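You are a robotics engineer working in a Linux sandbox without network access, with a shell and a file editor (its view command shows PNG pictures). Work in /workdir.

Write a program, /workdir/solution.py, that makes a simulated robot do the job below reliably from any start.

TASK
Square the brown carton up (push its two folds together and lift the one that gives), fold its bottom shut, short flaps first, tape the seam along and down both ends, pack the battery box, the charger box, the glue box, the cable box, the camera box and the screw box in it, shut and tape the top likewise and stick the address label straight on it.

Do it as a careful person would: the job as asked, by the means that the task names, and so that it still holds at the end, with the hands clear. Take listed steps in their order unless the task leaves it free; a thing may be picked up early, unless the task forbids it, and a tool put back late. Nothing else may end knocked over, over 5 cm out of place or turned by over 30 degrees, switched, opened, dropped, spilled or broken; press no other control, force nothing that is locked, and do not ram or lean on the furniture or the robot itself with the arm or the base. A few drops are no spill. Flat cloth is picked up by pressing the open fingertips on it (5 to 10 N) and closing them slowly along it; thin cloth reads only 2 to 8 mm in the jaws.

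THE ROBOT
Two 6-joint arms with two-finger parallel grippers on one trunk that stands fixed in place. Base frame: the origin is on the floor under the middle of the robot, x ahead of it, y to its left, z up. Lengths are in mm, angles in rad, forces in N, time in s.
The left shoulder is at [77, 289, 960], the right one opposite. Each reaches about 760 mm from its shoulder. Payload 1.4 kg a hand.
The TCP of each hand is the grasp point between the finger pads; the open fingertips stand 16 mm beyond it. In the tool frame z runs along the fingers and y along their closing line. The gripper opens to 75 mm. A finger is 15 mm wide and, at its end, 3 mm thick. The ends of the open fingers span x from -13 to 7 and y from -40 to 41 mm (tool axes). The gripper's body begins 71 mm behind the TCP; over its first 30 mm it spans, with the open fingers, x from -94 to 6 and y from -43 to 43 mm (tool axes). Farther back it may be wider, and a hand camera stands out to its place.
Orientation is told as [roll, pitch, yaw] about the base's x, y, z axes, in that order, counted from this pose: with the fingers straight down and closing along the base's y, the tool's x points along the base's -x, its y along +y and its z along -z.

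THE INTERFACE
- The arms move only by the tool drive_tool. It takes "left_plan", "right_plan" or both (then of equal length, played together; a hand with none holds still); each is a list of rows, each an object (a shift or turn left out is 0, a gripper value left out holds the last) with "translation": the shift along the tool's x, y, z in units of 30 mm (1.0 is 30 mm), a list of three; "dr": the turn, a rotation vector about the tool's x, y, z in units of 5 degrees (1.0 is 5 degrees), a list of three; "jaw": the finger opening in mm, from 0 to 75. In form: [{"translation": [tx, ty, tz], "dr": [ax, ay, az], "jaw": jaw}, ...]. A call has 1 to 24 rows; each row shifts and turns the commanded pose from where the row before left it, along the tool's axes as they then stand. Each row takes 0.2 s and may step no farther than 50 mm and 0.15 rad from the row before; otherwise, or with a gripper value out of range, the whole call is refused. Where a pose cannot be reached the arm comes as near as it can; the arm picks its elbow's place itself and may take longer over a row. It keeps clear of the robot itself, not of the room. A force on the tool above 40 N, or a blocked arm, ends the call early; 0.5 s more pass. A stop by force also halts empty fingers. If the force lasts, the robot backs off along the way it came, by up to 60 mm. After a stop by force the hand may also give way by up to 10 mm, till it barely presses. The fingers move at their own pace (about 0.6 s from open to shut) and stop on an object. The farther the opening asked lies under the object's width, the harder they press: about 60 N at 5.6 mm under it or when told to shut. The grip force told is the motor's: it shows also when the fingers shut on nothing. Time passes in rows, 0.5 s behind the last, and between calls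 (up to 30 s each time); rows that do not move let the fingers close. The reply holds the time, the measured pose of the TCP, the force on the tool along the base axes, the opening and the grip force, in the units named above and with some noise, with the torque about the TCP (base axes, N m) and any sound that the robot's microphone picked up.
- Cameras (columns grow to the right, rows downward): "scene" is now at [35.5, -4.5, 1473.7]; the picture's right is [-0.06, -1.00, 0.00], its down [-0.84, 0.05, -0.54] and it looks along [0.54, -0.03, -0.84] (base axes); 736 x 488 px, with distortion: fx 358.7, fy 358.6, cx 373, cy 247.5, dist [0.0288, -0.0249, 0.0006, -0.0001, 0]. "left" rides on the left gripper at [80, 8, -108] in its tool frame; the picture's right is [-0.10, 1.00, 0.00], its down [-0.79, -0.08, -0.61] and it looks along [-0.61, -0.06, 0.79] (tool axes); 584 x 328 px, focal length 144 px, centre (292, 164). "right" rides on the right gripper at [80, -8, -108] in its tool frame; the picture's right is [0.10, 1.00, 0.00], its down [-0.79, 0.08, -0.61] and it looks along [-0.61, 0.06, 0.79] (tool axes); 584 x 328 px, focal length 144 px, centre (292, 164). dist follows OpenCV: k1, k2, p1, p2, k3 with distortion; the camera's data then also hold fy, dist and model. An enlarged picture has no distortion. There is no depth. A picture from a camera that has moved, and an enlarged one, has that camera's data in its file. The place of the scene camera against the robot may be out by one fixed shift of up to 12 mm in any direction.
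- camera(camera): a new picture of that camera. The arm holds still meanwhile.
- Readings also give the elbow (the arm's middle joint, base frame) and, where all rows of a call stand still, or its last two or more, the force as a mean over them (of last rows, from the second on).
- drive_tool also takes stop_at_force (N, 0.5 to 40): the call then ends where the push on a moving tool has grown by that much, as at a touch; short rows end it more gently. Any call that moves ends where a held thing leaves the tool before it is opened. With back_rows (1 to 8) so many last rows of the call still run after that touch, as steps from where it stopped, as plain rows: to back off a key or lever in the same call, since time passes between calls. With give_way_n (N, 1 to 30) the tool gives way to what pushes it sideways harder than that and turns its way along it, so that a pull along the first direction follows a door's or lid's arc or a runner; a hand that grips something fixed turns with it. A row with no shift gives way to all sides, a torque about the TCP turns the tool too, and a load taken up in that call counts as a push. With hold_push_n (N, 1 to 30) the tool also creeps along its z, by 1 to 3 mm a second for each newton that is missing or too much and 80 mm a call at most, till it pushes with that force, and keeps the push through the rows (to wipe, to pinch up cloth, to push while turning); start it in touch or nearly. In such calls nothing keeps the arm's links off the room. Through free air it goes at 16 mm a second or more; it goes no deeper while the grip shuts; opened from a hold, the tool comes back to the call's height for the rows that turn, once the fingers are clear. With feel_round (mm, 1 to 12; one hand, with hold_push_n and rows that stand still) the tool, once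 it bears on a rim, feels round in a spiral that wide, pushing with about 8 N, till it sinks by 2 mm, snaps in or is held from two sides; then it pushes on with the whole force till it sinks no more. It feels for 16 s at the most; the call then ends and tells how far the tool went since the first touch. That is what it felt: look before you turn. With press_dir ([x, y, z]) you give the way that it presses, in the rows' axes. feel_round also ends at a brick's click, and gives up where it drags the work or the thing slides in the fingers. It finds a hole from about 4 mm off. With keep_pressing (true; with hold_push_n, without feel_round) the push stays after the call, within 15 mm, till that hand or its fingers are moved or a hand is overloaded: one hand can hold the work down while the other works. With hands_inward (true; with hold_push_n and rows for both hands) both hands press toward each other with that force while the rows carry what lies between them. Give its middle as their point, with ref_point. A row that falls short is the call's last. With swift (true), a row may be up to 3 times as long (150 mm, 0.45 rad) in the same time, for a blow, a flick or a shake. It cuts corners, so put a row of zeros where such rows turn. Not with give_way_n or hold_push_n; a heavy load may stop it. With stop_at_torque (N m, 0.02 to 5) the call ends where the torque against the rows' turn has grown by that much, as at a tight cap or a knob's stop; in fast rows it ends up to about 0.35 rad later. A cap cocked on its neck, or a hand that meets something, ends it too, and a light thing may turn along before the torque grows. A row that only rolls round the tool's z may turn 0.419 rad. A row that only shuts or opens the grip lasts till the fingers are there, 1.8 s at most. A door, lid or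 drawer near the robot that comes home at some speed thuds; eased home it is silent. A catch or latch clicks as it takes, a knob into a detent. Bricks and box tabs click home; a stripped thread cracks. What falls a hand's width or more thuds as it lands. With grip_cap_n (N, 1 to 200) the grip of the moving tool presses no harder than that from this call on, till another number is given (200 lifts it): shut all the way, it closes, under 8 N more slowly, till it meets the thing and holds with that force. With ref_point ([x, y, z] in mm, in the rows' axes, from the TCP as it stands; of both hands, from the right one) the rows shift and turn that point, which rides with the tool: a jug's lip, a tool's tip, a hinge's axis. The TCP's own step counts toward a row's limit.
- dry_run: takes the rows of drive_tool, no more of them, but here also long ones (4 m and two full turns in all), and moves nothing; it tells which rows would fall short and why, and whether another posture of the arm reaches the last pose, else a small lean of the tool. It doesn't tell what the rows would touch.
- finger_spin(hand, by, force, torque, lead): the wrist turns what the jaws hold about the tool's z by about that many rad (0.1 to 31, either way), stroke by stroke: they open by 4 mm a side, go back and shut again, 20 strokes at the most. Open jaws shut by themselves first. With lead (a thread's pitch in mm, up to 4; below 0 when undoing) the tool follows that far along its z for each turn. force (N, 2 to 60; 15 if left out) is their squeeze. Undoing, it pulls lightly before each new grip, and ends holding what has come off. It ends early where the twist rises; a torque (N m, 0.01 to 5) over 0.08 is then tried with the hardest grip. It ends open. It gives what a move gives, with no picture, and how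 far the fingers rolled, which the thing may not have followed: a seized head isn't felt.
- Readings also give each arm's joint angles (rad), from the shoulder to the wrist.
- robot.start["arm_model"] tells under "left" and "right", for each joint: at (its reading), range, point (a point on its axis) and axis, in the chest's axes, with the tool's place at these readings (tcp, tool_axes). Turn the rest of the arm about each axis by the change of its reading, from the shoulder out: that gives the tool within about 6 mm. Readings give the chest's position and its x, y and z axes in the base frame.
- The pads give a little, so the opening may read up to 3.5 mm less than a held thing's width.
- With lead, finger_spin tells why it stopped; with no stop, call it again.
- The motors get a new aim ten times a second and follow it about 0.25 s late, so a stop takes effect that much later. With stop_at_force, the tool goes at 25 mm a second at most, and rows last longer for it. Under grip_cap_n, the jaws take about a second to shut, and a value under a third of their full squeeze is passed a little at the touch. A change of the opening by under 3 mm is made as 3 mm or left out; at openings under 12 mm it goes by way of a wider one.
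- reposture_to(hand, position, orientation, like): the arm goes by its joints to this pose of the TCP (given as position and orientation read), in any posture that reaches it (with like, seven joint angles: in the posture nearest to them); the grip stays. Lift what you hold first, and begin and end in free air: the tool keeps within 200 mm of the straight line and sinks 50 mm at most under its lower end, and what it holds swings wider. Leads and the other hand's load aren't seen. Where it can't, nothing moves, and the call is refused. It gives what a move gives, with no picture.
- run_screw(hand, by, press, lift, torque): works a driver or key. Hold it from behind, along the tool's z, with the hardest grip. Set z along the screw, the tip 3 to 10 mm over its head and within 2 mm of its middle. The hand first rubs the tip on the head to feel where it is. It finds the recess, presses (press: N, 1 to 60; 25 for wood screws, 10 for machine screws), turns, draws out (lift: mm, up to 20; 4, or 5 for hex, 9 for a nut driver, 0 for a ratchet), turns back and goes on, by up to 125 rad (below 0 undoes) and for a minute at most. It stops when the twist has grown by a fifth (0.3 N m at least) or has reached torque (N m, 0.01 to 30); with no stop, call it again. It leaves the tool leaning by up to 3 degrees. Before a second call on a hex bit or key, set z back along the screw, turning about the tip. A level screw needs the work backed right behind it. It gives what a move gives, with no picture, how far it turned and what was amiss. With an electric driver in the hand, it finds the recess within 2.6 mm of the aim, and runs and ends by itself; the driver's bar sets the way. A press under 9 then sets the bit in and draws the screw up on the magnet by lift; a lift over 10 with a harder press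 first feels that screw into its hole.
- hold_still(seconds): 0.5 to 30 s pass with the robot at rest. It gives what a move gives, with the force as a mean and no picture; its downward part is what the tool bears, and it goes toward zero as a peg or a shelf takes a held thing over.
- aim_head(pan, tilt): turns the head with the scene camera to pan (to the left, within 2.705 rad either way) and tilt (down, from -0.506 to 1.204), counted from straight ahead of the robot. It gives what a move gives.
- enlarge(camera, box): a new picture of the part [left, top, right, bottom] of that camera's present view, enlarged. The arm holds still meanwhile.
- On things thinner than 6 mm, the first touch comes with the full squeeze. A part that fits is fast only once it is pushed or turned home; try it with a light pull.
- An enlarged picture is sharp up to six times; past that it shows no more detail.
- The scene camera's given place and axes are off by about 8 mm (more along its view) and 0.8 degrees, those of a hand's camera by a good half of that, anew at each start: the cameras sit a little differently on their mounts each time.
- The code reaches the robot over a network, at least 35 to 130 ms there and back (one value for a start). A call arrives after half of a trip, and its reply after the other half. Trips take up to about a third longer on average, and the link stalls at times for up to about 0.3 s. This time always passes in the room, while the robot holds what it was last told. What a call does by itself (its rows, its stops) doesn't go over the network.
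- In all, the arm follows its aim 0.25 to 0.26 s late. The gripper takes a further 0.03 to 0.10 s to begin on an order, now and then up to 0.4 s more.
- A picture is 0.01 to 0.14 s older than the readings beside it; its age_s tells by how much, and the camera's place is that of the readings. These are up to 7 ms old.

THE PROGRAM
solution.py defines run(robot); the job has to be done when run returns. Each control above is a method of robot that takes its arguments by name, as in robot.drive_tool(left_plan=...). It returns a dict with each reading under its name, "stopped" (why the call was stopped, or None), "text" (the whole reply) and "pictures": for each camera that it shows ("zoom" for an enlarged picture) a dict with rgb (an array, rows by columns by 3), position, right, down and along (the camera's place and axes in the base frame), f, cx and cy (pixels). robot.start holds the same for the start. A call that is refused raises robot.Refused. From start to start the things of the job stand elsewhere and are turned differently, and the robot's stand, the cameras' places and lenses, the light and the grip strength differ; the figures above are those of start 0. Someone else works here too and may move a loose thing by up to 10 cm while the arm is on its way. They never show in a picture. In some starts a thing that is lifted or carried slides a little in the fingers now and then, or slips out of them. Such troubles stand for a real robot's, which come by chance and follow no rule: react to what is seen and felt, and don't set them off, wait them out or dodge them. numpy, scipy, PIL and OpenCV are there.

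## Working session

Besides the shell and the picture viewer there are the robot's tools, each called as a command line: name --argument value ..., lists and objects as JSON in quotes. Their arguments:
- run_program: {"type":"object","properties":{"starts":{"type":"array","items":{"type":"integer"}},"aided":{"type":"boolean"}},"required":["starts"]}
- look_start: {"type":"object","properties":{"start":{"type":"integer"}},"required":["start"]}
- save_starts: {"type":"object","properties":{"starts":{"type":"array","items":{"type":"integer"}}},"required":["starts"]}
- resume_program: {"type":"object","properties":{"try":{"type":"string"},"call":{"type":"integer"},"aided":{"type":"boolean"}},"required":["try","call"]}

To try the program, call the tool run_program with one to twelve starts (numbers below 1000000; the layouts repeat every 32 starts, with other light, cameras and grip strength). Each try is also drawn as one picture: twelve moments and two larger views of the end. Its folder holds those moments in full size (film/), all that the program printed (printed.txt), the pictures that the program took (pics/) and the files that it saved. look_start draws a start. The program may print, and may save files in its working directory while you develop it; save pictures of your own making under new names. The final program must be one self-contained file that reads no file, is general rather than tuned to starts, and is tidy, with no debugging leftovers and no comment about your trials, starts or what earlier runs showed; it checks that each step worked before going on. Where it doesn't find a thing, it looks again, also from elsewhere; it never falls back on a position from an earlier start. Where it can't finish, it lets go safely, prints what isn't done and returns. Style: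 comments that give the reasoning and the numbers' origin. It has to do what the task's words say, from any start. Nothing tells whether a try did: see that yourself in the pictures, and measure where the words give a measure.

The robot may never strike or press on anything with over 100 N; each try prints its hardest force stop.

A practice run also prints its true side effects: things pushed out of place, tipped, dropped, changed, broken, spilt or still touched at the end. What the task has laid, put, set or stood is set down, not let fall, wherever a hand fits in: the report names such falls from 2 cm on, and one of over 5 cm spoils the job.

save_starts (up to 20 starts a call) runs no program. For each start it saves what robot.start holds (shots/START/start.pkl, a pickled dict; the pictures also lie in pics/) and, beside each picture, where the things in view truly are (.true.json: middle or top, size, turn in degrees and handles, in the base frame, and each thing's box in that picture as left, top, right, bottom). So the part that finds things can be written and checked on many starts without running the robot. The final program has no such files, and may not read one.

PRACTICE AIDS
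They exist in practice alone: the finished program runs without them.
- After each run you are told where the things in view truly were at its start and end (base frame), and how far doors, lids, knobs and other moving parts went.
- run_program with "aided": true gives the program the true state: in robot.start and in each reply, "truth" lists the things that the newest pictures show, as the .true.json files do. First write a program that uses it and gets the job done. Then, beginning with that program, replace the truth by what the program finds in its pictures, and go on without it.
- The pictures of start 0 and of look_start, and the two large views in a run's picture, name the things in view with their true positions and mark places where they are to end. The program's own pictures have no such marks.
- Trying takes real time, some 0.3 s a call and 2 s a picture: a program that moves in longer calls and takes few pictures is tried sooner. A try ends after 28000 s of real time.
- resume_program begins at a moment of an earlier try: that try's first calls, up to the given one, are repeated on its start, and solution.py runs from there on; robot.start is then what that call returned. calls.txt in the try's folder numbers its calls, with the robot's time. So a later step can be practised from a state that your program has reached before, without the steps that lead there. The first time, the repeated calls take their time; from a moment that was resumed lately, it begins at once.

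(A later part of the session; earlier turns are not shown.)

```bash
cd /workdir && cat src/scene.py src/find.py
```

```text
# ---------------------------------------------------------------- what is where

# Here the arms are out of the scene camera's way.
REST = both(lambda hand: (vec(150, 540 * SIDE[hand], 1000), leaning(60 * SIDE[hand], 0, 0)))
# Pan and tilt of the head: the first shows the whole table, the others are for a second look.
HEAD = ((-0.15, 1.0), (0.2, 1.0), (-0.5, 0.95))
# Fingertip places and leanings from which the left hand looks at the table (mirrored for the right one).
# They turn every joint far enough to tell its zero from the others'.
SURVEY = (((400, 130, 880), (-30, 5, 0, -70)), ((330, 260, 900), (-20, 0, 0, 0)), ((400, 60, 900), (-35, 10, 0, 70)),
          ((430, -20, 900), (-45, 25, 25, 0)), ((350, 120, 900), (-30, 10, -35, 20)), ((450, 60, 930), (-40, 65, 0, 90)),
          ((280, 120, 900), (-45, -12, 0, -30)), ((400, 80, 900), (0, 20, -42, 0)))
# A thing counts as seen when this share of its outline lies on edges of the right colour; less will do where a hand hides some of it.
SEEN, GLIMPSED = 0.5, 0.4


class Scene:
    """What is known about the things on the table, and moves that keep clear of them."""

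    def __init__(self, robot, arms):
        self.robot, self.arms, self.grey = robot, arms, {}
        self.world = {key: np.zeros(len(spread)) for key, spread in ERRORS.items()}
        self.world.update({name: np.zeros(3) for name in ("gun", *BOXES)}, slip=np.zeros(6),
                          label=vec(0, 0, 0, LABEL_HEIGHT), carton=vec(0, 0, 0, FLAT, *[0] * 9))
        self.on_table, self.feeder, self.overview = set(), None, None

    def look(self, camera, box=None):
        if box is None:
            picture = self.robot.camera(camera=camera)["pictures"][camera]
        else:
            picture = self.robot.enlarge(camera=camera, box=box)["pictures"]["zoom"]
        view = View(picture, camera, self.arms.reply)
        # The cameras keep their exposure, so the table's grey is measured once.
        if camera not in self.grey:
            self.grey[camera] = view.table_grey(self.world)
        view.balance(self.grey[camera])
        if camera == "scene":
            view.hide(np.vstack([arm_balls(hand, self.arms.pose(hand), self.arms.width(hand)) for hand in HANDS]), self.world)
        return view

    def look_closer(self, *names):
        """An enlarged scene picture of these things, with 20 px to spare around them."""
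        self.overview.q = both(lambda hand: read_joints(self.arms.reply, hand))
        corners = np.vstack([points for name in names for _, points in self.overview.shape(name, self.world)])
        pixels, size = self.overview.pixels(corners, self.world), vec(*self.overview.light.shape[::-1])
        half = size / 2 * np.clip(((np.ptp(pixels, axis=0) + 40) / size).max(), 0.2, 1)
        middle = np.clip((pixels.min(0) + pixels.max(0)) / 2, half, size - half)
        return self.look("scene", [int(edge) for edge in (*(middle - half), *(middle + half))])

    def aim(self, pan, tilt):
        self.robot.aim_head(pan=pan, tilt=tilt)
        self.overview = self.look("scene")

    def locate(self, name, views, spread=(15, 15, 8), play=25, least=SEEN):
        """Correct a thing's state from these views. False, with the state as it was, if it is not there."""
        before = self.world[name]
        if fit(self.world, views, [name], {name: spread}, (play, 10, 4)) > least:
            return True
        self.world[name] = before
        return False

    def locate_under(self, hand, name):
        """The same with the camera of the hand above it, which hides some of it. Seen from afar, its turn may be
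        well off; the gun's about its roll."""
        view, before, pivot = self.look(hand), self.world[name], ROLL * (name == "gun")
        guesses = [vec(*(local(before, *pivot) - turn(Z, before[2] + turned) @ pivot)[:2], before[2] + turned)
                   for turned in (0, 10, -10, 20, -20, 30, -30, 40, -40)]
        found, share = self.either_side_up(name, lambda: self.best_match(name, guesses, view, (15, 15, 8), (15, 10, 4), 0.6))
        if share > GLIMPSED:
            self.world[name] = found
        return share > GLIMPSED

    def best_match(self, name, guesses, view, spread, plays, enough):
        """The state that fits best when begun from these guesses, the earlier ones first, and its share."""
        best = -1.0
        for guess in guesses:
            trial = {**self.world, name: guess}
            share = fit(trial, [view], [name], {name: spread}, plays)
            if share > best + 0.03:
                best, found = share, trial[name]
            if best > enough:
                break
        return found, best

    def seek(self, name, fresh=True):
        """Seek a flat thing on the whole table, if need be with the head turned elsewhere."""
        for aim in HEAD:
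            fresh = fresh or aim != HEAD[0]
            if fresh:
                self.aim(*aim)
            place, score = search(self.overview, self.world, name, (self.on_table | {"board"}) - {name})
            self.world[name] = np.r_[place, self.world[name][3:]]
            found = score > 0.3
            if found:
                view = self.look_closer(name) if fresh else self.overview
                if fresh:
                    self.either_side_up(name, lambda: self.best_match(name, [self.world[name]], view, (25, 25, 12), (40, 10, 4), 1))
                found = self.locate(name, [view], (25, 25, 12), 40)
            if found:
                break
        if aim != HEAD[0]:
            self.aim(*HEAD[0])
        self.on_table = self.on_table | {name} if found else self.on_table - {name}
        return found

    @staticmethod
    def either_side_up(name, match):
        """The result of a match. A box that has fallen or toppled may lie on its side: if that fits clearly better,
        BOXES is given its size as it lies."""
        found, share = match()
        if name in BOXES and share < 0.8:
            length, width, height = BOXES[name]
            BOXES[name] = length, height, width
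            toppled = match()
            if toppled[1] > max(share + 0.15, 0.6):
                return toppled
            BOXES[name] = length, width, height
        return found, share

    def find(self, name, fresh=True):
        if not self.seek(name, fresh):
            raise Failed(f"the {name} is not in sight")

    def moved_boxes(self):
        """The boxes that someone has moved on the table. One that is seen nowhere counts as hidden where it was."""
        before = {name: self.world[name] for name in BOXES if name in self.on_table}
        view = before and self.look_closer(*before)
        for name, place in before.items():
            if not (self.locate(name, [view]) or self.seek(name)) or np.linalg.norm((self.world[name] - place)[:2]) < 15:
                self.world[name] = place
                self.on_table.add(name)
        return [name for name, place in before.items() if self.world[name] is not place]

    def turn_right_way_round(self, view):
        """The flat carton's upper layer has a dark slot 170 mm from its left fold and 240 from its right one."""
        state = self.world["carton"]

        def darkness(y):
            line = [[local(state, x, y + across, TABLE + 13) for across in range(-9, 10)] for x in (-120, -100, -80, 80, 100, 120)]
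            return -np.nanmean(np.min(lookup(view.light, view.pixels(np.array(line), self.world)), axis=1))

        if darkness(-HALF_LONG) > darkness(HALF_LONG - 2 * HALF_WIDE):
            self.world["carton"] = np.r_[local(state, 0, -2 * HALF_WIDE, 0)[:2], wrap(state[2] + 180), state[3:]]

    def survey(self):
        """Find everything, then let both hands look at it: one fit of all the pictures gives the things' places
        together with the errors of the cameras and the arms."""
        world, marks = self.world, ["carton", *BOXES]
        self.rest()
        self.aim(*HEAD[0])
        world["table"] = find_table(self.overview, world)
        world["board"] = find_board(self.overview, world)
        for name in ("gun", "carton", "label", *BOXES):
            self.find(name, fresh=False)
        self.feeder = world["label"][:3]
        views = [self.look_closer("carton", "gun"), self.look_closer("label", *BOXES)]
        self.turn_right_way_round(views[0])
        for hand in HANDS:
            own, mirror = [], vec(SIDE[hand], 1, SIDE[hand], SIDE[hand])
            for (x, y, z), lean in SURVEY:
                self.go(hand, tip_at(vec(x, y if hand == "left" else -y - 80, z), leaning(*mirror * lean)))
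                own.append(self.look(hand))
            self.rest(hand)
            # The fingers are never far off in their own camera; a wide search would take the gripper's body for them.
            for names, plays in ((marks, (40, 20)), (marks + ["fingers"], (10,))):
                fit(world, own, names, {key: ERRORS[key] for key in (hand, hand + " camera")}, plays)
            views += own
        if fit(world, views, marks + ["fingers"], {**ERRORS, **dict.fromkeys(marks, (30, 30, 10))}, (8, 5, 3)) < 0.7:
            raise Failed("the cameras do not agree on where the things are")
        for hand in HANDS:
            self.arms.arm[hand].calibrate(world[hand])
        world["table"], world["board"] = find_table(self.overview, world), find_board(self.overview, world)
        for name in ("gun", "label"):
            self.find(name)
        self.feeder = world["label"][:3]

    def fixtures(self):
        """The blocks that stay: the board, made thick, and the feeder with the label that juts from it."""
        if self.feeder is None:
            return []
        middle, K, half = cuboid(shape_of("board", *self.world["board"]), turn(Z, self.world["board"][2]) @ turn(Y, BOARD_LEAN))
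        return [(middle + 40 * K[:, 0], K, half + 40 * X), (local(self.feeder, 14, 0, TABLE + 38), turn(Z, self.feeder[2]), vec(72, 60, 38))]

    def block_of(self, name, state=None):
        state = self.world[name] if state is None else state
        if name in BOXES:
            return (*on_table(state, TABLE + BOXES[name][2] / 2), vec(*BOXES[name]) / 2)
        if name == "gun":
            return (*on_table(state, GUN_HEIGHT), vec(155, 64, 29))
        return cuboid(shape_of(name, *state), turn(Z, state[2]))

    def blocks(self, *but):
        return self.fixtures() + [self.block_of(name) for name in self.on_table - {"label", *but}]

    def obstacles(self, name):
        """The blocks to be minded in getting at a thing; it does no harm if the hand brushes the flat carton."""
        return self.blocks(name, *["carton"] * int(self.world["carton"][WALLS] < 10))

    def room(self, hand, pose, blocks, push=(0, 0, 0), jaw=0.0, carried=None):
        """1 or more where a pose is well within reach and clear of the blocks, below 0 where it may touch one, below -1
        where it cannot be taken. The robot tests its stand against the command, which lies beyond the pose by the bend
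        of the joints."""
        arm = self.arms.arm[hand]
        q = arm.joints(*pose)
        if slack(q) < 0:
            return slack(q) / 0.1 - 1
        q = q + arm.bend(q, vec(*push))
        return min(slack(q) / 0.1, (gap_to_stand(hand, pose_for(hand, q)) - arm.off_the_stand) / 10,
                   gap(arm_balls(hand, pose, jaw, arm.carried if carried is None else carried), blocks) / 12)

    def go(self, hand, pose, jaw=None, but=()):
        """A free move: straight in the joints if that is clear, else raised, else drawn in toward the shoulder."""
        arms, arm = self.arms, self.arms.arm[hand]
        start, end, drawn_in = arm.q, arm.joints(*pose), arm.joints(*REST[hand])
        # In free air the hand need not be exact, so it may go a little beyond what the plans allow.
        if slack(end) < -0.08:
            raise Failed(f"the {hand} hand cannot reach {np.round(pose[0])}")
        other = HANDS[hand == "left"]
        other_arm = arm_balls(other, arms.goal(other), arms.width(other), arms.arm[other].carried)
        blocks, width = self.blocks(*but) + [TABLE_TOP], max(arms.width(hand), jaw or 0)
        pace = 0.6 if len(arm.carried) else 1.0

        def raised(q, by):
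            return np.clip(q + vec(0, -by, 0, by, 0, 0), np.minimum(q, LOW + 0.05), np.maximum(q, HIGH - 0.05))

        def rating(route):
            path = [arm.goal] + arms.arc(hand, route, 0.6)
            gaps = np.array([min(gap(balls, blocks), gap_between(balls, other_arm) - 20, gap_to_stand(hand, step))
                             for step in path for balls in [arm_balls(hand, step, width, arm.carried)]])
            # 20 mm are wanted, except near an end that has less itself.
            steps = np.arange(len(path))
            return 1.2 + (gaps - np.minimum(20, np.minimum(gaps[0] + 4 * steps, gaps[-1] + 4 * steps[::-1]))).min() / 10

        routes = [[start, end]] + [[start, raised(start, a), raised(end, b), end]
                                   for a, b in ((0, 0.15), (0.15, 0), (0.15, 0.15), (0, 0.3), (0.3, 0), (0.3, 0.3), (0.5, 0.5))]
        routes += [[start, raised(start, a), np.r_[start[0], drawn_in[1:]], np.r_[end[0], drawn_in[1:]], raised(end, a), end] for a in (0.2, 0.4)]
        route, mark = best_of(routes, rating)
        if mark < -1.5:
            raise Failed(f"the {hand} hand has no clear way to {np.round(pose[0])}")
        arm.trim[:] = 0
        arms.play({hand: arms.arc(hand, route, pace)}, jaw=None if jaw is None else {hand: jaw}, push={hand: np.zeros(3)})

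    def rest(self, *hands):
        for hand in hands or HANDS:
            if apart(self.arms.goal(hand), REST[hand])[0] > 30 or self.arms.width(hand) > 5:
                self.go(hand, REST[hand], jaw=0)

    def see_carton(self, *others):
        """Look at the standing carton, which may also be in one of the other given states. Unless nearly all of an
        outline fits, seek it at the middle of the brown patch too, turned either way; the best match counts."""
        state = self.world["carton"]
        # Only the uppermost flaps move, and these only till they are shut for good.
        uppermost = np.repeat([round(state[TIPPED]) == tipped for tipped in (1, 3)], 4)
        spread = (15, 15, 8, 6, *12 * (uppermost & (state[4:12] != 90)))

        found, share = self.best_match("carton", (state, *others), self.look_closer("carton"), spread, (25, 10, 4), 0.96)
        if share > 0.85:
            self.world["carton"] = found
            return
        self.aim(*HEAD[0])
        card = from_above(self.overview, self.world, self.overview.likeliest("card"), TABLE + 90)
        brown = patches(over_table(self.world) & (card > 0.5), 130 ** 2)
        # Till some flaps are shut, it may have been pushed out of square as well.
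        slants = () if np.any(state[4:12] == 90) else (60, 30, 120)
        kinds = [state, *others] + [np.r_[kind[:3], walls, kind[4:]] for walls in slants for kind in (state, *others)]

        def on_patch(kind, turned):
            rest = np.r_[kind[2] + turned, kind[3:]]
            middle = np.vstack([points for _, points in shape_of("carton", 0, 0, *rest)]).mean(0)
            return np.r_[brown[0].mean(0) - middle[:2], rest]

        # From afar the carton's outline is much the same whichever side is up, so a closer look decides that.
        guesses = [state, *others] + [on_patch(kind, turned) for kind in kinds for turned in range(-45, 46, 15) if brown]
        matches, shares = zip(*(self.best_match("carton", [guess for guess in guesses if guess[TIPPED] == tipped], self.overview,
                                                (50, 50, 12, 25, *spread[4:]), (60, 25, 10, 4), 0.96)
                                for tipped in dict.fromkeys(kind[TIPPED] for kind in kinds)))
        self.world["carton"] = matches[0]
        found, share = self.best_match("carton", matches, self.look_closer("carton"), spread, (25, 10, 4), 0.96)
        # The close picture is sharp enough to lose the edge of a lower flap that is bent by a few degrees.
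        if share <= (0.55 if max(shares) > 0.9 else 0.65):
            self.world["carton"] = state
            raise Failed("the carton is not in sight as it should be")
        self.world["carton"] = found

    def sees_inside(self, name):
        """Whether the left hand, over the open carton, sees that box's colour on 6 square cm of its inside."""
        view = self.look("left")
        spots = np.array([[local(self.world["carton"], a, b, TABLE + 30) for a in range(-80, 81, 3)] for b in range(-110, 111, 3)])
        like = lookup(view.likeliest(material_of(name)).astype(np.float32), view.pixels(spots, self.world))
        return np.sum(like > 0.4) * 3 ** 2 > 600

    def sees_tape(self, top):
        """Whether the card is redder in the middle than beside it, all along the seam and down both end walls. The
        tape's ratio of red to green is 8 to 23 % above the card's, except where it glints: there it is brighter."""
        place, from_head = self.world["carton"], self.look_closer("carton")
        self.go("right", peering_pose(place, top))
        from_hand = self.look("right")
        self.rest("right")

        def colour(view, stations, *asides):
            points = np.array([[local(place, aside, *station) for aside in asides] for station in stations])
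            return np.nanmean(lookup(np.log(view.rgb + 1), view.pixels(points, self.world)), axis=1)

        def taped(view, stations, glint=math.inf):
            red, green, _ = (colour(view, stations, -11, -7, 7, 11) - colour(view, stations, -60, -45, 45, 60)).T
            return np.all((red - green > 0.04) | (red > glint))

        near, far = ([(end * (HALF_LONG + CARD), top - down) for down in (18, 32)] for end in (1, -1))
        return taped(from_head, [(along, top) for along in range(-100, 101, 25)], 0.12) and taped(from_head, near) and taped(from_hand, far)


# ---------------------------------------------------------------- finding things that may be anywhere

CELL = 3.0
# The table is 1330 wide and 700 deep; its last part lies in the wall's shadow and holds nothing.
TABLE_WIDE, TABLE_USED = 1330.0, 620.0
GRID = np.stack(np.meshgrid(np.arange(120, 1100, CELL), np.arange(-1000, 650, CELL), 0.0, indexing="ij"), -1)[:, :, 0]


def from_above(view, world, image, height):
    """The image as it would look from straight above, if all in it lay at this height."""
    return np.nan_to_num(lookup(image.astype(np.float32), view.pixels(GRID + height * Z, world)))


def over_table(world):
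    return np.all((GRID[..., :2] > world["table"][0]) & (GRID[..., :2] < world["table"][1]), axis=2)


def paint(canvas, corners, grow=0):
    """Fill the convex hull of corners (column, row), grown by so many cells."""
    hull = cv2.convexHull(np.round(corners).astype(np.int32))
    cv2.fillConvexPoly(canvas, hull, 1)
    if grow:
        cv2.polylines(canvas, [hull], True, 1, 2 * grow)


def patches(mask, least):
    """The cells of each patch of at least so many square mm, the largest first."""
    count, number, stats, _ = cv2.connectedComponentsWithStats(mask.astype(np.uint8))
    areas = stats[:, cv2.CC_STAT_AREA] * CELL ** 2
    return [GRID[number == k][:, :2] for k in sorted(range(1, count), key=lambda k: -areas[k]) if areas[k] > least]


def find_table(view, world):
    """Near right and far left corner. The table stands square to the robot and is bluer than the floor round it, by
    0.1 or more: its near and its left edge are where that colour begins and ends most sharply."""
    warmth = cv2.GaussianBlur(view.tint[..., 0] - view.tint[..., 1], (0, 0), 1)
    alike = from_above(view, world, np.clip(1 - np.abs(warmth) / 0.08, 0, 1) * (view.light > 0.6), TABLE)
    x, y = GRID[:, 0, 0], GRID[0, :, 1]

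    def edge(places, profile, low, high):
        rise = np.convolve(profile, [1] * 6 + [0] + [-1] * 6, "same") / 6 * (low < places) * (places < high)
        if rise.max() < 0.2:
            raise Failed("the table's edge is not in sight")
        return places[rise.argmax()]

    near = edge(x, alike[:, (-700 < y) & (y < 300)].mean(1), 140, 450)
    left = edge(y, -alike[(near < x) & (x < near + 330)].mean(0), 250, 600)
    return np.array([(near, left - TABLE_WIDE), (near + TABLE_USED, left)])


def find_board(view, world):
    """Middle (x, y) and yaw of the instruction board's foot: the longest side of the white patch that faces the robot."""
    white = over_table(world) & (from_above(view, world, view.likeliest("white"), TABLE) > 0.4)
    found = patches(cv2.morphologyEx(white.astype(np.uint8), cv2.MORPH_CLOSE, np.ones((4, 4))), 130 ** 2)
    if not found:
        raise Failed("the instruction board is not in sight")
    hull = cv2.approxPolyDP(cv2.convexHull(found[0].astype(np.float32)), 8, True)[:, 0].astype(float)
    a, b = max(zip(hull, np.roll(hull, -1, 0)), key=lambda side: side[0][1] - side[1][1])
    return vec(*(a + b) / 2, heading(a - b) - 90)


def search(view, world, name, known):
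    """Slide and turn a thing's shape over the table to where its colours fill it and end at its outline; what
    the known things cover is left out. Gives that place and a score of at most 1."""
    def shape(yaw):
        return shape_of(name, 0, 0, yaw, *world[name][3:])

    covered = np.zeros(view.light.shape, np.uint8)
    for _, points in sum((view.shape(other, world) for other in known), []):
        corners = view.pixels(points, world)
        if np.all(np.abs(corners) < 5000):
            paint(covered, corners, 1)
    parts = shape(0)
    maps = {material: from_above(view, world, view.likeliest(material) * (1 - covered), points[:, 2].mean()) for material, points in parts}
    half = int(max(np.linalg.norm(points[:, :2], axis=1).max() for _, points in parts) / CELL) + 6
    allowed, best = over_table(world), (None, -1.0)
    for yaw in range(-90, 270 if name == "gun" else 90, 5 if name == "carton" else 10):
        score = 0
        for material, image in maps.items():
            inner, outer = np.zeros((2, 2 * half + 1, 2 * half + 1), np.float32)
            for points in (points for kind, points in shape(yaw) if kind == material):
                paint(inner, points[:, 1::-1] / CELL + half)
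                paint(outer, points[:, 1::-1] / CELL + half, 5)
            rim = outer - inner
            score = score + cv2.filter2D(image, -1, inner / inner.sum() - 0.8 * rim / rim.sum()) * allowed / len(maps)
        if score.max() > best[1]:
            best = vec(*GRID[np.unravel_index(score.argmax(), score.shape)][:2], yaw), float(score.max())
    return best
```

```bash
cd /workdir && cat src/see.py src/things.py; cat tmp/rf.py | head -60
```

```text
# ---------------------------------------------------------------- seeing

# Share of red and of blue in each material, after dividing by the table's grey; that takes out the
# camera's colour cast and the light. The white things are told by their brightness instead.
TINTS = {"card": (0.29, -0.29), "battery": (-0.19, -0.08), "glue": (0.03, 0.23), "cable": (-0.33, 0.39),
         "camera": (0.68, -0.37), "screw": (0.43, -0.58), "red": (0.72, -0.39), "tape": (0.5, -0.46)}

# How large the unknown errors may be (mm, degrees). The scene camera: shift and turn. An arm: the zeros
# of its joints and a shift. A hand's camera: shift and turn on its mount.
ERRORS = {"scene": vec(12, 12, 12, 0.8, 0.8, 0.8),
          **{hand: vec(0.4, 0.4, 0.7, 2.5, 1.3, 2, 10, 4, 3) for hand in HANDS},
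          **{hand + " camera": vec(3, 3, 7, 0.3, 0.3, 0.3) for hand in HANDS}}


def moved(pose, error):
    """A pose shifted and turned along its own axes."""
    return pose[0] + pose[1] @ error[:3], pose[1] @ from_rotvec(np.radians(error[3:]))


def gun_in_hand(slip):
    """The gun's pose in the tool frame, after it has slipped so much from the taping grip."""
    return compose(moved((np.zeros(3), np.eye(3)), slip), inverse(TAPE_GRIP))


def lookup(image, pixels):
    """The image between its pixels (whose middles lie at half numbers); NaN outside."""
    flat = (pixels.reshape(-1, pixels.shape[-2], 2) - 0.5).astype(np.float32)
    found = cv2.remap(image, flat[..., 0], flat[..., 1], cv2.INTER_LINEAR, borderValue=(np.nan,) * 4)
    return found.reshape(pixels.shape[:-1] + image.shape[2:])


class View:
    """One picture, and where things fall in it. world holds the states of things and the errors."""

    def __init__(self, picture, camera, reading):
        self.name, self.rgb = camera, picture["rgb"].astype(np.float32)
        self.pose = np.array(picture["position"]), np.column_stack([picture[k] for k in ("right", "down", "along")])
        self.focal, self.centre = vec(picture["f"], picture.get("fy", picture["f"])), vec(picture["cx"], picture["cy"])
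        self.dist = picture.get("dist", np.zeros(5))
        self.q = {hand: read_joints(reading, hand) for hand in HANDS}
        if camera in HANDS:
            p, R = read_pose(reading, camera)
            self.mount = R.T @ (self.pose[0] - p), R.T @ self.pose[1]

    def camera(self, world):
        if self.name not in HANDS:
            return moved(self.pose, world["scene"])
        return moved(compose(self.tool(self.name, world), self.mount), world[self.name + " camera"])

    def tool(self, hand, world):
        p, R = pose_for(hand, self.q[hand] + np.radians(world[hand][:6]))
        return p + world[hand][6:], R

    def shape(self, name, world):
        if name == "fingers":
            return finger_shape(self.tool(self.name, world))
        if name == "slip":
            return gun_shape(compose(self.tool("right", world), gun_in_hand(world["slip"])))
        return shape_of(name, *world[name])

    def pixels(self, points, world):
        """NaN for points behind the lens."""
        p, axes = self.camera(world)
        seen = (points - p) @ axes
        flat = seen[..., :2] / np.where(seen[..., 2:] > 15, seen[..., 2:], np.nan)
        k1, k2, p1, p2, k3 = self.dist
        r2 = np.minimum((flat ** 2).sum(-1, keepdims=True), 2.0)
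        skew = 2 * (flat @ vec(p2, p1))[..., None] * flat + r2 * vec(p2, p1)
        return (flat * (1 + r2 * (k1 + r2 * (k2 + r2 * k3))) + skew) * self.focal + self.centre

    def table_grey(self, world):
        """The table's colour. Of the area where it must be, about a tenth at most is bluer and more than a quarter is
        bare, whatever the camera's cast. The lower half of a hand's picture is left out: it shows the black gripper."""
        spots = np.array([[(x, y, TABLE) for x in range(360, 700, 8)] for y in range(-560, 320, 8)])
        rgb = self.rgb[:int(self.centre[1])] if self.name in HANDS else self.rgb
        colours = lookup(rgb + 1, np.nan_to_num(self.pixels(spots, world), nan=-9)).reshape(-1, 3)
        blue = np.log(colours[:, 2] / colours[:, 0])
        colours = colours[np.abs(blue - np.nanpercentile(blue, 80)) < 0.09] - 1
        grey = np.median(colours, axis=0)
        return np.median(colours[np.abs(colours / grey - 1).max(1) < 0.3], axis=0)

    def balance(self, grey):
        relative = cv2.GaussianBlur(self.rgb, (0, 0), 0.6) / grey.astype(np.float32)
        self.light = relative.mean(2)
        self.tint = (relative[..., ::2] - self.light[..., None]) / (self.light[..., None] + 0.02)
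        self.matches = {}

    def hide(self, balls, world):
        """Leave out what these balls cover."""
        p, axes = self.camera(world)
        radii = (balls[:, 3] + 8) * self.focal[0] / ((balls[:, :3] - p) @ axes[:, 2])
        cover = np.zeros(self.light.shape, np.uint8)
        for middle, radius in zip(self.pixels(balls[:, :3], world), radii):
            if np.all(np.abs(middle) < 5000):
                cv2.circle(cover, tuple(map(int, middle)), int(radius), 1, -1)
        self.light[cover > 0] = self.tint[cover > 0] = np.nan

    def match(self, material):
        """1 where the picture has that material's colour, 0 on the table; NaN on the black gripper."""
        if material not in self.matches:
            if material == "red":
                # Red and blue together are short of green: that tells the gun's hub from its orange roll.
                like = np.clip((self.tint.sum(2) - 0.07) / 0.2, 0, 1) * (self.tint[..., 0] > 0.2)
                like[(self.light < 0.27) & (self.tint[..., 0] < 0.3)] = np.nan
            elif material in TINTS:
                tint = np.float32(TINTS[material])
                like = np.clip(1 - np.linalg.norm(self.tint - tint, axis=2) / np.linalg.norm(tint), 0, 0.8) / 0.8
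                like[self.light < 0.27] = np.nan
            elif material == "black":
                like = np.clip((0.85 - self.light) / 0.5, 0, 1)
            else:
                # White is about 1.6 times as bright as what lies round it, in a shadow too.
                like = np.log(np.clip(self.light, 0.5, 2)) / math.log(1.6)
            self.matches[material] = like.astype(np.float32)
        return self.matches[material]

    def likeliest(self, material):
        """Its match, but only where no material of a truly different colour fits better."""
        if material == "white":
            return np.clip((self.light - 1.1) / 0.45, 0, 1) * (np.linalg.norm(self.tint, axis=2) < 0.2)
        off = {other: np.linalg.norm(self.tint - np.float32(tint), axis=2) for other, tint in TINTS.items()}
        return np.nan_to_num(self.match(material)) * (off[material] < np.min(list(off.values()), axis=0) + 0.04)

    def outline(self, shape, world):
        """Points on the silhouette of a shape made of convex parts: their weights on the shape's corners,
        their pixels, the outward normals and the part that each belongs to."""
        corners = self.pixels(np.vstack([points for _, points in shape]), world)
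        cover, rows, first = np.zeros(self.rgb.shape[:2], np.uint8), [], 0
        materials = [material for material, _ in shape]
        for part, (material, points) in enumerate(shape):
            # A few corners may lie beside or behind the lens.
            own = first + np.flatnonzero(np.all(np.abs(corners[first:first + len(points)]) < 5000, axis=1))
            if len(own) > 0.88 * len(points):
                hull = own[cv2.convexHull(corners[own].astype(np.float32), returnPoints=False)[:, 0]]
                cv2.fillConvexPoly(cover, np.round((corners[hull] - 0.5) * 16).astype(np.int32), 1 + materials.index(material), shift=4)
                for a, b in zip(hull, np.roll(hull, -1)):
                    step = corners[b] - corners[a]
                    count = min(int(np.linalg.norm(step) / 3), 24)
                    rows += [(a, b, (k + 0.5) / count, *unit(vec(step[1], -step[0])), part) for k in range(count)]
            first += len(points)
        rows = np.array(rows).reshape(-1, 6)
        mix = np.eye(first)[rows[:, 0].astype(int)] * (1 - rows[:, 2:3]) + np.eye(first)[rows[:, 1].astype(int)] * rows[:, 2:3]
        at, normal = self.pixels(mix @ np.vstack([points for _, points in shape]), world), rows[:, 3:5]
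        part = rows[:, 5].astype(int)
        outside = lookup(cover.astype(np.float32), (at + 2.5 * normal)[None])[0] if len(rows) else np.zeros(0)
        free = np.abs(outside - [1 + materials.index(materials[k]) for k in part]) > 0.9
        return mix[free], at[free], normal[free], part[free]

    def contrast(self, shape, part, at, normal):
        """How much more like its part's material the picture is just inside each point than just outside."""
        found = np.full(at.shape[:-1], np.nan, np.float32)
        for material in {material for material, _ in shape}:
            own = np.array([shape[k][0] == material for k in part], bool)
            if own.any():
                image, here, across = self.match(material), at[:, own], normal[own]
                found[:, own] = sum(lookup(image, here - d * across) - lookup(image, here + d * across) for d in (0.7, 1.8)) / 2
        return found

    def edges(self, shape, world, play):
        """Where the silhouette truly is: shifted as a whole by up to play mm, then point by point across.
        Gives the corner weights, normals and pixels of the points found, and how many could be expected."""
        mix, at, normal, part = self.outline(shape, world)
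        if len(at) < 8:
            return mix[:0], normal[:0], at[:0], len(at)
        p, axes = self.camera(world)
        reach_px = min(play * self.focal[0] / max((shape[0][1].mean(0) - p) @ axes[:, 2], 60), 90)
        if reach_px > 4:
            steps = np.linspace(-reach_px, reach_px, 2 * int(reach_px / 2) + 1)
            shifts, few = np.array(list(itertools.product(steps, steps))), slice(None, None, 1 + len(at) // 120)
            score = np.nan_to_num(self.contrast(shape, part[few], at[few] + shifts[:, None], normal[few])).mean(1)
            at = at + shifts[np.argmax(score * (1 - 0.15 * np.linalg.norm(shifts, axis=1) / reach_px))]
        across = np.arange(-1, 1.01, 1 / 12) * np.clip(reach_px / 2, 3, 12)
        strength = self.contrast(shape, part, at + across[:, None, None] * normal, normal)
        lit, strength = np.isfinite(strength[len(across) // 2]), np.nan_to_num(strength)
        best = strength.argmax(0)
        peak = np.maximum(strength - 0.6 * strength.max(0), 0) * (np.abs(across[:, None] - across[best]) < 2.5)
        good = (strength.max(0) > 0.3) & (best > 0) & (best < len(across) - 1)
        offset = (across @ peak)[good] / peak.sum(0)[good]
        return mix[good], normal[good], at[good] + offset[:, None] * normal[good], max(np.sum(lit | good), len(at) / 3)


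def fit(world, views, names, free, plays):
    """Adjust the free entries of world, each within about the given spreads, till the named shapes' silhouettes
    lie on the pictures' edges; once for each of the narrowing plays. Gives the share of the outline in view that
    was found."""
    spread = np.concatenate([np.pad(free[key], (0, len(world[key]) - len(free[key]))) for key in free])
    expected = np.concatenate([world[key] * (key not in ERRORS) for key in free])
    state = np.concatenate([world[key] for key in free])
    cuts, loose = np.cumsum([len(world[key]) for key in free])[:-1], np.flatnonzero(spread)

    def shapes(view, world):
        return [view.shape(name, world) for name in names if name != "fingers" or view.name in HANDS]

    def misses(state):
        trial = {**world, **dict(zip(free, np.split(state, cuts)))}
        corners = [np.vstack([points for _, points in sum(shapes(view, trial), [])]) for view in views]
        return np.concatenate([((view.pixels(mix @ own, trial) - at) * normal).sum(1)
                               for view, own, (mix, normal, at) in zip(views, corners, targets)])

    for play in plays:
        found = [[view.edges(shape, world, play) for shape in shapes(view, world)] for view in views]
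        targets = [(block_diag(*[f[0] for f in row]), *(np.vstack([f[k] for f in row]) for k in (1, 2))) for row in found]
        if sum(len(at) for _, _, at in targets) < 8:
            return 0.0
        for _ in range(3):
            miss = np.nan_to_num(misses(state), nan=99.0)
            slopes = np.nan_to_num([(misses(state + np.eye(len(state))[k] * 0.01) - miss) * 100 * spread[k] for k in loose]).T
            # Neighbouring points err together, so each counts as if it were 3 px unsure; outliers fade out.
            weight = 1 / (1 + (miss / max(0.7, 2 * np.median(np.abs(miss)))) ** 2) / 3 ** 2
            slopes = np.where(miss[:, None] == 99.0, 0, slopes)
            pull = slopes.T @ (weight * miss) + (state - expected)[loose] / spread[loose]
            state[loose] -= spread[loose] * np.linalg.solve(slopes.T @ (weight[:, None] * slopes) + np.eye(len(loose)), pull)
        world.update(zip(free, np.split(state.copy(), cuts)))
    return float(np.sum(np.abs(miss) < 2) / sum(f[3] for row in found for f in row))


# ---------------------------------------------------------------- the things' shapes

CORNERS = np.array(list(itertools.product((0, 1), repeat=3)), float)
# Length, width and height as they lie, in the order of packing.
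BOXES = {"battery": (88, 52, 18), "charger": (72, 46, 34), "glue": (104, 30, 26),
         "cable": (84, 44, 24), "camera": (56, 42, 22), "screw": (58, 38, 20)}
# The carton: half its inner length and width, half a wall's height, flap length and card thickness.
HALF_LONG, HALF_WIDE, HALF_HIGH, FLAP, CARD = 120.0, 85.0, 51.0, 86.0, 3.6
# Height of the walls' middle when it rests on a long wall, the open top flaps, the other wall, the bottom.
MIDDLE = TABLE + vec(HALF_WIDE + CARD, HALF_HIGH + FLAP - 1, HALF_WIDE + CARD, HALF_HIGH + 1.5)
# Height of the shut flaps when the carton is upside down, and when it is upright.
TOP = {tipped: MIDDLE[tipped] + HALF_HIGH + 3 for tipped in (1, 3)}
# Two entries of the carton's state, and the angle of its walls as it lies flat.
WALLS, TIPPED, FLAT = 3, 12, 2
CARTON_WEIGHT, BOX_WEIGHT = 1.5, 0.8
BOARD, BOARD_LEAN = (420.0, 297.0), 25.0
# The label juts 22 mm from its feeder. The fingertips take the first 12, and it stays straight for 26 beyond them.
LABEL, LABEL_HEIGHT, LABEL_GRIP, LABEL_STIFF = (114.0, 76.0), 815.0, -45.0, 26.0
# The tape gun, seen from above with the handle toward -x, from the middle of its bounding box.
ROLL, ROLL_RADIUS, HUB_RADIUS, ROLLER, HANDLE_Y = vec(36.5, 10, 0), 53.5, 37.0, vec(142.5, -49, 0), -17.0
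GUN_HEIGHT, GUN_WEIGHT, GUN_BALANCE = TABLE + 29, 4.4, vec(20, 0, 0)
# Where the fingers hold it, in its own frame. Only with the camera toward the gun's head does the arm reach the whole seam.
CARRY_POINT = vec(-70, HANDLE_Y, 0)
TAPE_GRIP = vec(-55, HANDLE_Y, 0), leaning(0, 0, 0, 180)


def block(low, high):
    return np.asarray(low, float) + CORNERS * np.subtract(high, low)


def on_table(state, height):
    """The pose of a thing whose state begins with x, y and yaw."""
    return vec(state[0], state[1], height), turn(Z, state[2])


def placed(parts, pose):
    return [part @ pose[1].T + pose[0] for part in parts]


def material_of(box):
    return "white" if box == "charger" else box


def box_shape(name, state):
    """The state is x, y, yaw and, in the carton, the height of the underside. The white box shows against the table by
    its bright top alone, the others by their colour."""
    (length, width, height), material = BOXES[name], material_of(name)
    foot = height if material == "white" else 0
    part = block((-length / 2, -width / 2, foot), (length / 2, width / 2, height))
    return [(material, p) for p in placed([part], on_table(state, state[3] if len(state) > 3 else TABLE))]


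def label_shape(state):
    """The state is x, y, yaw and height."""
    half = vec(*LABEL, 0) / 2
    return [("white", p) for p in placed([block(-half, half)], on_table(state, state[3]))]


def board_shape(state):
    half = BOARD[0] / 2
    foot, K = on_table(state, TABLE)
    return [("white", p) for p in placed([block((0, -half, 0), (3, half, BOARD[1]))], (foot, K @ turn(Y, BOARD_LEAN)))]


def gun_shape(pose):
    ring = np.array([(cos(a), sin(a), 0) for a in range(0, 360, 12)])
    roll, hub = np.vstack([ROLL + ROLL_RADIUS * ring + z * Z for z in (-24.5, 24.5)]), ROLL + HUB_RADIUS * ring + 24.5 * Z
    handle = block((-150, HANDLE_Y - 9.6, -16), (-22, HANDLE_Y + 9.6, 13.5))
    return list(zip(("tape", "red", "red"), placed([roll, hub, handle], pose)))


def finger_shape(pose):
    """The shut fingers as their own camera sees them: half widths along the tool's z, on the side toward it."""
    rungs = np.array([[(7, y, z), (7, -y, z)] for y, z in ((1.2, 10.1), (6.2, -16.5), (22.9, -56.7))])
    return [("black", p) for p in placed([np.vstack(rungs[:2]), np.vstack(rungs[1:])], pose)]


@functools.lru_cache(64)
def carton_shape(state):
    """The state is x, y, yaw, the angle of the walls (0 flat, 90 square) and the flaps' angles (0 open,
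    90 shut): left, back, right and front at the bottom, then at the top. The carton begins lying on its
    front wall, bottom toward -x; the last entry tells how often it has been tipped away from the robot."""
    tipped = round(state[TIPPED])
    lean = 2 * HALF_WIDE * vec(0, -cos(state[3]), sin(state[3]))
    hinges = [vec(0, HALF_LONG, -HALF_WIDE), vec(0, HALF_LONG, -HALF_WIDE) + lean,
              vec(0, -HALF_LONG, -HALF_WIDE) + lean, vec(0, -HALF_LONG, -HALF_WIDE)]
    parts = []
    for side in range(4):
        start, run = hinges[side], hinges[(side + 1) % 4] - hinges[side]
        along = unit(run)
        out, high = np.cross(along, X), HALF_HIGH - (4 if side % 2 == 0 else 0)
        parts.append(start - high * X + CORNERS @ [2 * high * X, run, CARD * out])
        for end, angle in ((-1, state[4 + side]), (1, state[8 + side])):
            edge, face = end * cos(angle) * X - sin(angle) * out, end * sin(angle) * X + cos(angle) * out
            root = start + 3 * along + end * high * X + CARD / 2 * (out - face)
            parts.append(root + CORNERS @ [FLAP * edge, run - 6 * along, CARD * face])
    middle, K = on_table(state, MIDDLE[tipped])
    return [("card", p) for p in placed(parts, (middle, K @ turn(Y, 90 * tipped)))]


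def shape_of(name, *state):
    if name in BOXES:
        return box_shape(name, state)
    if name == "gun":
        return gun_shape(on_table(state, GUN_HEIGHT))
    return {"carton": carton_shape, "label": label_shape, "board": board_shape}[name](state)
"""rf.py RUN:CALL ... : redo the recorded fits at those calls with the present code, and draw them"""
exec(open('/workdir/tmp/v2.py').read())
import glob
def rec(run):
    d=glob.glob(f'/workdir/runs/{run}*')[0];return d,pickle.load(open(d+'/rec.pkl','rb'))
def view_of(d,R,n):
    v=View.__new__(View);vars(v).update(R['views'][n]);f=sorted((x for x in glob.glob(f'{d}/pics/*.png') if '/000_' not in x),key=lambda x:int(x.split('/')[-1].split('_')[0]))[list(R['views']).index(n)]
    v.rgb=cv2.imread(f)[:,:,::-1].astype(np.float32);v.balance(R['grey'][v.name]);return v
def drawfit(v,names,w,s=1):
    im=cv2.resize(v.rgb[:,:,::-1].astype(np.uint8),None,fx=s,fy=s,interpolation=cv2.INTER_CUBIC)
    for n in names:
        if n=='fingers' and v.name=='scene': continue
        sh=v.shape(n,w)
        for p in v.outline(sh,w)[1]:
            if np.isfinite(p).all() and abs(p).max()<5000: cv2.circle(im,(int(p[0]*s),int(p[1]*s)),1,(255,0,255),-1)
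        for p in v.edges(sh,w,4)[2]: cv2.circle(im,(int(p[0]*s),int(p[1]*s)),1,(0,255,0),-1)
    return im
def tile(ims,cols=2,W=760):
    ims=[cv2.resize(im,(W,int(im.shape[0]*W/im.shape[1])),interpolation=cv2.INTER_AREA) for im in ims];ims+=[ims[0]*0]*(-len(ims)%cols);rows=[]
    for i in range(0,len(ims),cols):
        H=max(im.shape[0] for im in ims[i:i+cols]);rows.append(np.hstack([np.pad(im,((0,H-im.shape[0]),(0,0),(0,0))) for im in ims[i:i+cols]]))
    cv2.imwrite('/workdir/tmp/t.png',np.vstack(rows))
if __name__=='__main__':
    ims=[]
    for a in sys.argv[1:]:
        run,n=a.split(':');d,R=rec(run)
        _,w,vs,names,free,plays,share,after=[f for f in R['fits'] if f[0]==int(n)][0]
        V=[view_of(d,R,k) for k in vs];sh=fit(w,V,names,free,plays);print(a,names,'%.2f was %.2f'%(sh,share),[w[k] for k in free])
        ims+=[drawfit(v,names,w,2) for v in V]
    tile(ims,2,640)
```

```bash
cd /workdir && grep -n "def " src/job.py | tr '\n' ' ' ; echo; cat src/dbg.py; grep -n "sees_inside" src/*.py
```

```text
6:    def __init__(self, robot): 13:    def carton(self): 17:    def tipped(self): 20:    def supposing(self, entries, values): 26:    def expect(self, entries, values): 30:    def flaps(self, short): 34:    def shut(self, short): 38:    def long_flaps(self): 43:    def check_carton(self, *others): 50:    def confirm_carton(self): 59:    def holds(self, hand): 66:    def forget(self, hand): 71:    def note_grip(self, hand, name, grasp): 79:    def best_grasp(self, name, grasps): 83:    def still_there(self, hand, name): 91:    def take(self, name, grasp): 119:    def let_go(self, hand, opening): 125:    def put(self, hand, place): 148:    def refind(self, name): 154:    def draw_near(self, name, end, lean): 169:    def park(self, name, may_wait=False): 192: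    def fetch(self, name): 207:    def look_round(self): 212:    def make_room(self): 222:    def keep_room(self): 232:    def see_lying(self): 241:    def slide_flat(self, end): 246:        def poses(hand, option): 252:        def rating(hand, option): 255:        def above(hand, angle, height): 276:    def lay_ready(self): 295:    def hold_ledge(self): 318:    def raise_wall(self, place, angles, table, force=1.5): 322:    def square_once(self): 361:    def square_up(self): 377:    def carry(self, way_from): 387:        def go(stop, off=0.0, squeeze=0.0, effort=lambda hand: 0, lead=both(lambda hand: 0), **options): 391:        def share(last, stop, hand): 428:    def move_to(self, place): 437:    def tip_till(self, tipped): 456:    def fold(self, pose_of, normal_of, stages, force, most): 481:    def fold_short_flaps(self): 488:        def pose_of(hand, angle, off=3.0): 491:        def normal_of(hand, angle): 505:    def long_flap_normal(self, hand, angle): 508:    def break_crease(self, stiff): 511:        def pose_of(hand, angle, off=3.0): 519:    def crease_long_flaps(self): 524:        def pose_of(hand, angle, off=3.0): 540:    def fold_flaps(self): 553:    def see_gun_in_hand(self): 564:    def shut_long_flaps(self, place, top): 580:    def lay_tape(self): 587:        def roll(along, height, pitch, push=(0, 0), step=7): 646:    def lay_gun_down(self): 654:    def tape(self): 680:    def over_carton(self): 685:    def in_carton(self, pose): 696:    def pack(self, name): 726:    def centre_in_carton(self, name, grasp): 749:    def take_label(self): 760:        def pose(along, up): 763:        def on_feeder(): 785:    def stick_label(self): 797:        def dab(along, across, then=lambda: None): 803:        def slip_off(): 820:    def return_gun(self): 840:    def free_hands(self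): 846:    def steps(self): 847:        def closing(end): 855:    def back_off(self): 875:    def attempt(self, name, step): 890:def run(robot): 


# ======== development logging (never part of the final file)
import copy, pickle, time, traceback
np.set_printoptions(precision=1, suppress=True, linewidth=250)
LOGF = open('log.txt', 'w'); REC = {'views': {}, 'fits': [], 'states': []}; TRUTH = {}; NOW = {'n': 0, 't': 0, 'depth': 0}
def log(*a):
    print(f"[{NOW['n']:3d} {NOW['t']:4.0f}]" + ' ' * NOW['depth'], *a, file=LOGF, flush=True)
class Spy:
    def __init__(s, robot): s._r = robot; s.start = robot.start; s.Refused = robot.Refused
    def __getattr__(s, name):
        f = getattr(s._r, name)
        def g(**k):
            r = f(**k); NOW['n'] += 1; NOW['t'] = r.get('t', NOW['t'])
            for t in r.get('truth', []): TRUTH[t['name'].replace('brown carton ', '')] = dict(t, n=NOW['n'])
            return r
        return g
def true_of(name):
    if name == 'carton':
        s = ''
        if 'inside' in TRUTH: s += f"inside {TRUTH['inside'].get('top')} {TRUTH['inside'].get('yaw')} "
        for k, t in TRUTH.items():
            if 'now' in t and t['n'] == NOW['n'] and k != 'back wall': s += ''.join(w[0] for w in k.replace(' flap', '').split()) + f"={t['now']:.0f} "
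        return s
    t = TRUTH.get({'gun': 'red tape gun', 'slip': 'red tape gun', 'label': 'address label'}.get(name, name + ' box'))
    return t and f"{t.get('centre')} {t.get('yaw')} tilt {t.get('tilt')} @{t['n']}"
_look = Scene.look
def look(self, camera, box=None):
    v = _look(self, camera, box); v.n = NOW['n']
    REC['views'][v.n] = {k: x for k, x in vars(v).items() if k not in ('rgb', 'light', 'tint', 'matches')}; REC['grey'] = self.grey
    return v
Scene.look = look
_fit = fit
def fit(world, views, names, free, plays):
    before = copy.deepcopy(world); t0 = time.process_time(); share = _fit(world, views, names, free, plays)
    REC['fits'].append((NOW['n'], before, [v.n for v in views], names, free, plays, share, copy.deepcopy(world)))
    if names == ['carton'] and share < 0.8 and len(plays) > 3: pass
    elif len(names) == 1: log(f'FIT {names[0]} {share:.2f}', [v.n for v in views], world[names[0]], '| true', true_of(names[0]))
    else: log(f'FIT {share:.2f} cpu {time.process_time() - t0:.1f}', {k: world[k] for k in free if k in ERRORS})
    return share
WATCH = []
def true_roller(arms):
    g = TRUTH['red tape gun']; p, R = arms.pose('right'); c = np.array(g['centre']); d = unit(c - g['handles'][0]); z = -R[:, 2]; z = unit(z - d * (z @ d))
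    gx = from_rotvec(-z * math.atan2(18, 93.5)) @ d
    return c + 141.5 * gx - 50.5 * np.cross(z, gx), gx
def watch_carton(arms): return '| ' + true_of('carton')
def watch_roller(arms):
    t = TRUTH['inside']; K = turn(Z, wrap(t['yaw'], 180) + 90); p, gx = true_roller(arms); g = K.T @ gx
    return f"| roller {np.round(K.T @ (p - t['top'])).astype(int)} g{math.degrees(math.atan2(g[1], -g[2])):.0f} skew{math.degrees(g[0]):.0f} in {t['top']} {t['yaw']}"
def force_of(arms, h):
    a = arms.arm[h]; q = read_joints(arms.reply, h); c = joints_for(h, *a.sent)
    if c is None: return np.zeros(3)
    w = 1 / (stiction(q) * STIFFNESS); tau = (c - q - a.bend(q, 0 * Z)) * STIFFNESS
    return np.linalg.lstsq(a.lever(q, a.point) * w[:, None], tau * w, rcond=None)[0]
def lead_of(arms, h, sent):
    q = joints_for(h, *sent); d = apart(sent, read_pose(arms.reply, h))[0]
    j = 0 if q is None else np.abs(q - read_joints(arms.reply, h)).max()
    return f' LEAD{d:.0f}/{j:.2f}' if (d > 78 or j > 0.19) and np.any(arms.arm[h].push) else ''
_send = Arms.send
def send(self, commands, jaw, options):
    try: _send(self, commands, jaw, options)
    finally:
        r = self.reply
        log(f'm{len(commands) - 1}', *(f"{h[0]}:{np.round(self.spot(h)).astype(int)} lag{np.round(self.lag(h)).astype(int)} P{np.round(self.arm[h].push).astype(int)} w{self.width(h):.0f}{lead_of(self, h, commands[-1][h])}" for h in commands[0]),
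            r['stopped'] or '', *(v for k, v in r.items() if 'sound' in k or 'heard' in k or 'reach' in k), *(w(self) for w in WATCH))
Arms.send = send
def traced(name, f):
    def g(self, *a, **k):
        log('>', name, *(x for x in a if isinstance(x, (str, int)) or (isinstance(x, np.ndarray) and x.size < 5))); NOW['depth'] += 1
        try: return f(self, *a, **k)
        except Exception as e:
            log('EXC', name, repr(e)); raise
        finally: NOW['depth'] -= 1
    return g
for _n in ('look_round make_room take put park keep_room slide_flat hold_ledge square_once carry draw_near fold_short_flaps crease_long_flaps see_gun_in_hand shut_long_flaps lay_tape tape pack '
           'centre_in_carton take_label stick_label return_gun back_off').split():
    if hasattr(Job, _n): setattr(Job, _n, traced(_n, getattr(Job, _n)))
STOP_AFTER = None
_attempt = Job.attempt
def attempt(self, name, step):
    log('=====', name)
    REC['states'].append((NOW['n'], name, pickle.dumps((self.world, {h: vars(a) for h, a in self.arms.arm.items()}, self.scene.on_table, self.scene.feeder, self.scene.grey,
                                                        self.held, self.packed, self.gun_home, self.plan and {k: v for k, v in vars(self.plan).items() if k != 'scene'}))))
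    try: ok = _attempt(self, name, step)
    except Exception:
        log(traceback.format_exc()); print(traceback.format_exc()[-700:]); ok = False
    if name == 'look round' and ok:
        REC['world'] = copy.deepcopy(self.world); p = self.plan
        log('PLAN', p.tipping, p.taping, p.packing, p.squaring, 'table', self.world['table'].ravel(), 'board', self.world['board'])
        for k in ('carton', 'gun', 'label', *BOXES): log(k, self.world[k][:3], true_of(k))
    pickle.dump(REC, open('rec.pkl', 'wb'))
    return ok and name != STOP_AFTER
Job.attempt = attempt
OLDS = None
_steps = Job.steps
def steps(self):
    s = _steps(self)
    if not OLDS: return s
    OLD = min(OLDS, key=lambda o: abs(o[0] - self.robot.start['t']))
    import base64
    world, arm, self.scene.on_table, self.scene.feeder, self.scene.grey, self.held, self.packed, self.gun_home, plan = pickle.loads(base64.b64decode(OLD[2]))
    self.world.update(world); self.plan = Plan.__new__(Plan); vars(self.plan).update(plan, scene=self.scene)
    for h in HANDS:
        vars(self.arms.arm[h]).update(arm[h]); log(h, 'off', apart(self.arms.pose(h), self.arms.goal(h)))
    self.scene.aim(*HEAD[0])
    return s[[name for name, _ in s].index(OLD[1]):]
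Job.steps = steps
_run = run
def run(robot):
    _run(Spy(robot))
src/job.py:704:            if scene.sees_inside(name):
src/job.py:718:        if not scene.sees_inside(name):
src/scene.py:286:    def sees_inside(self, name):
```

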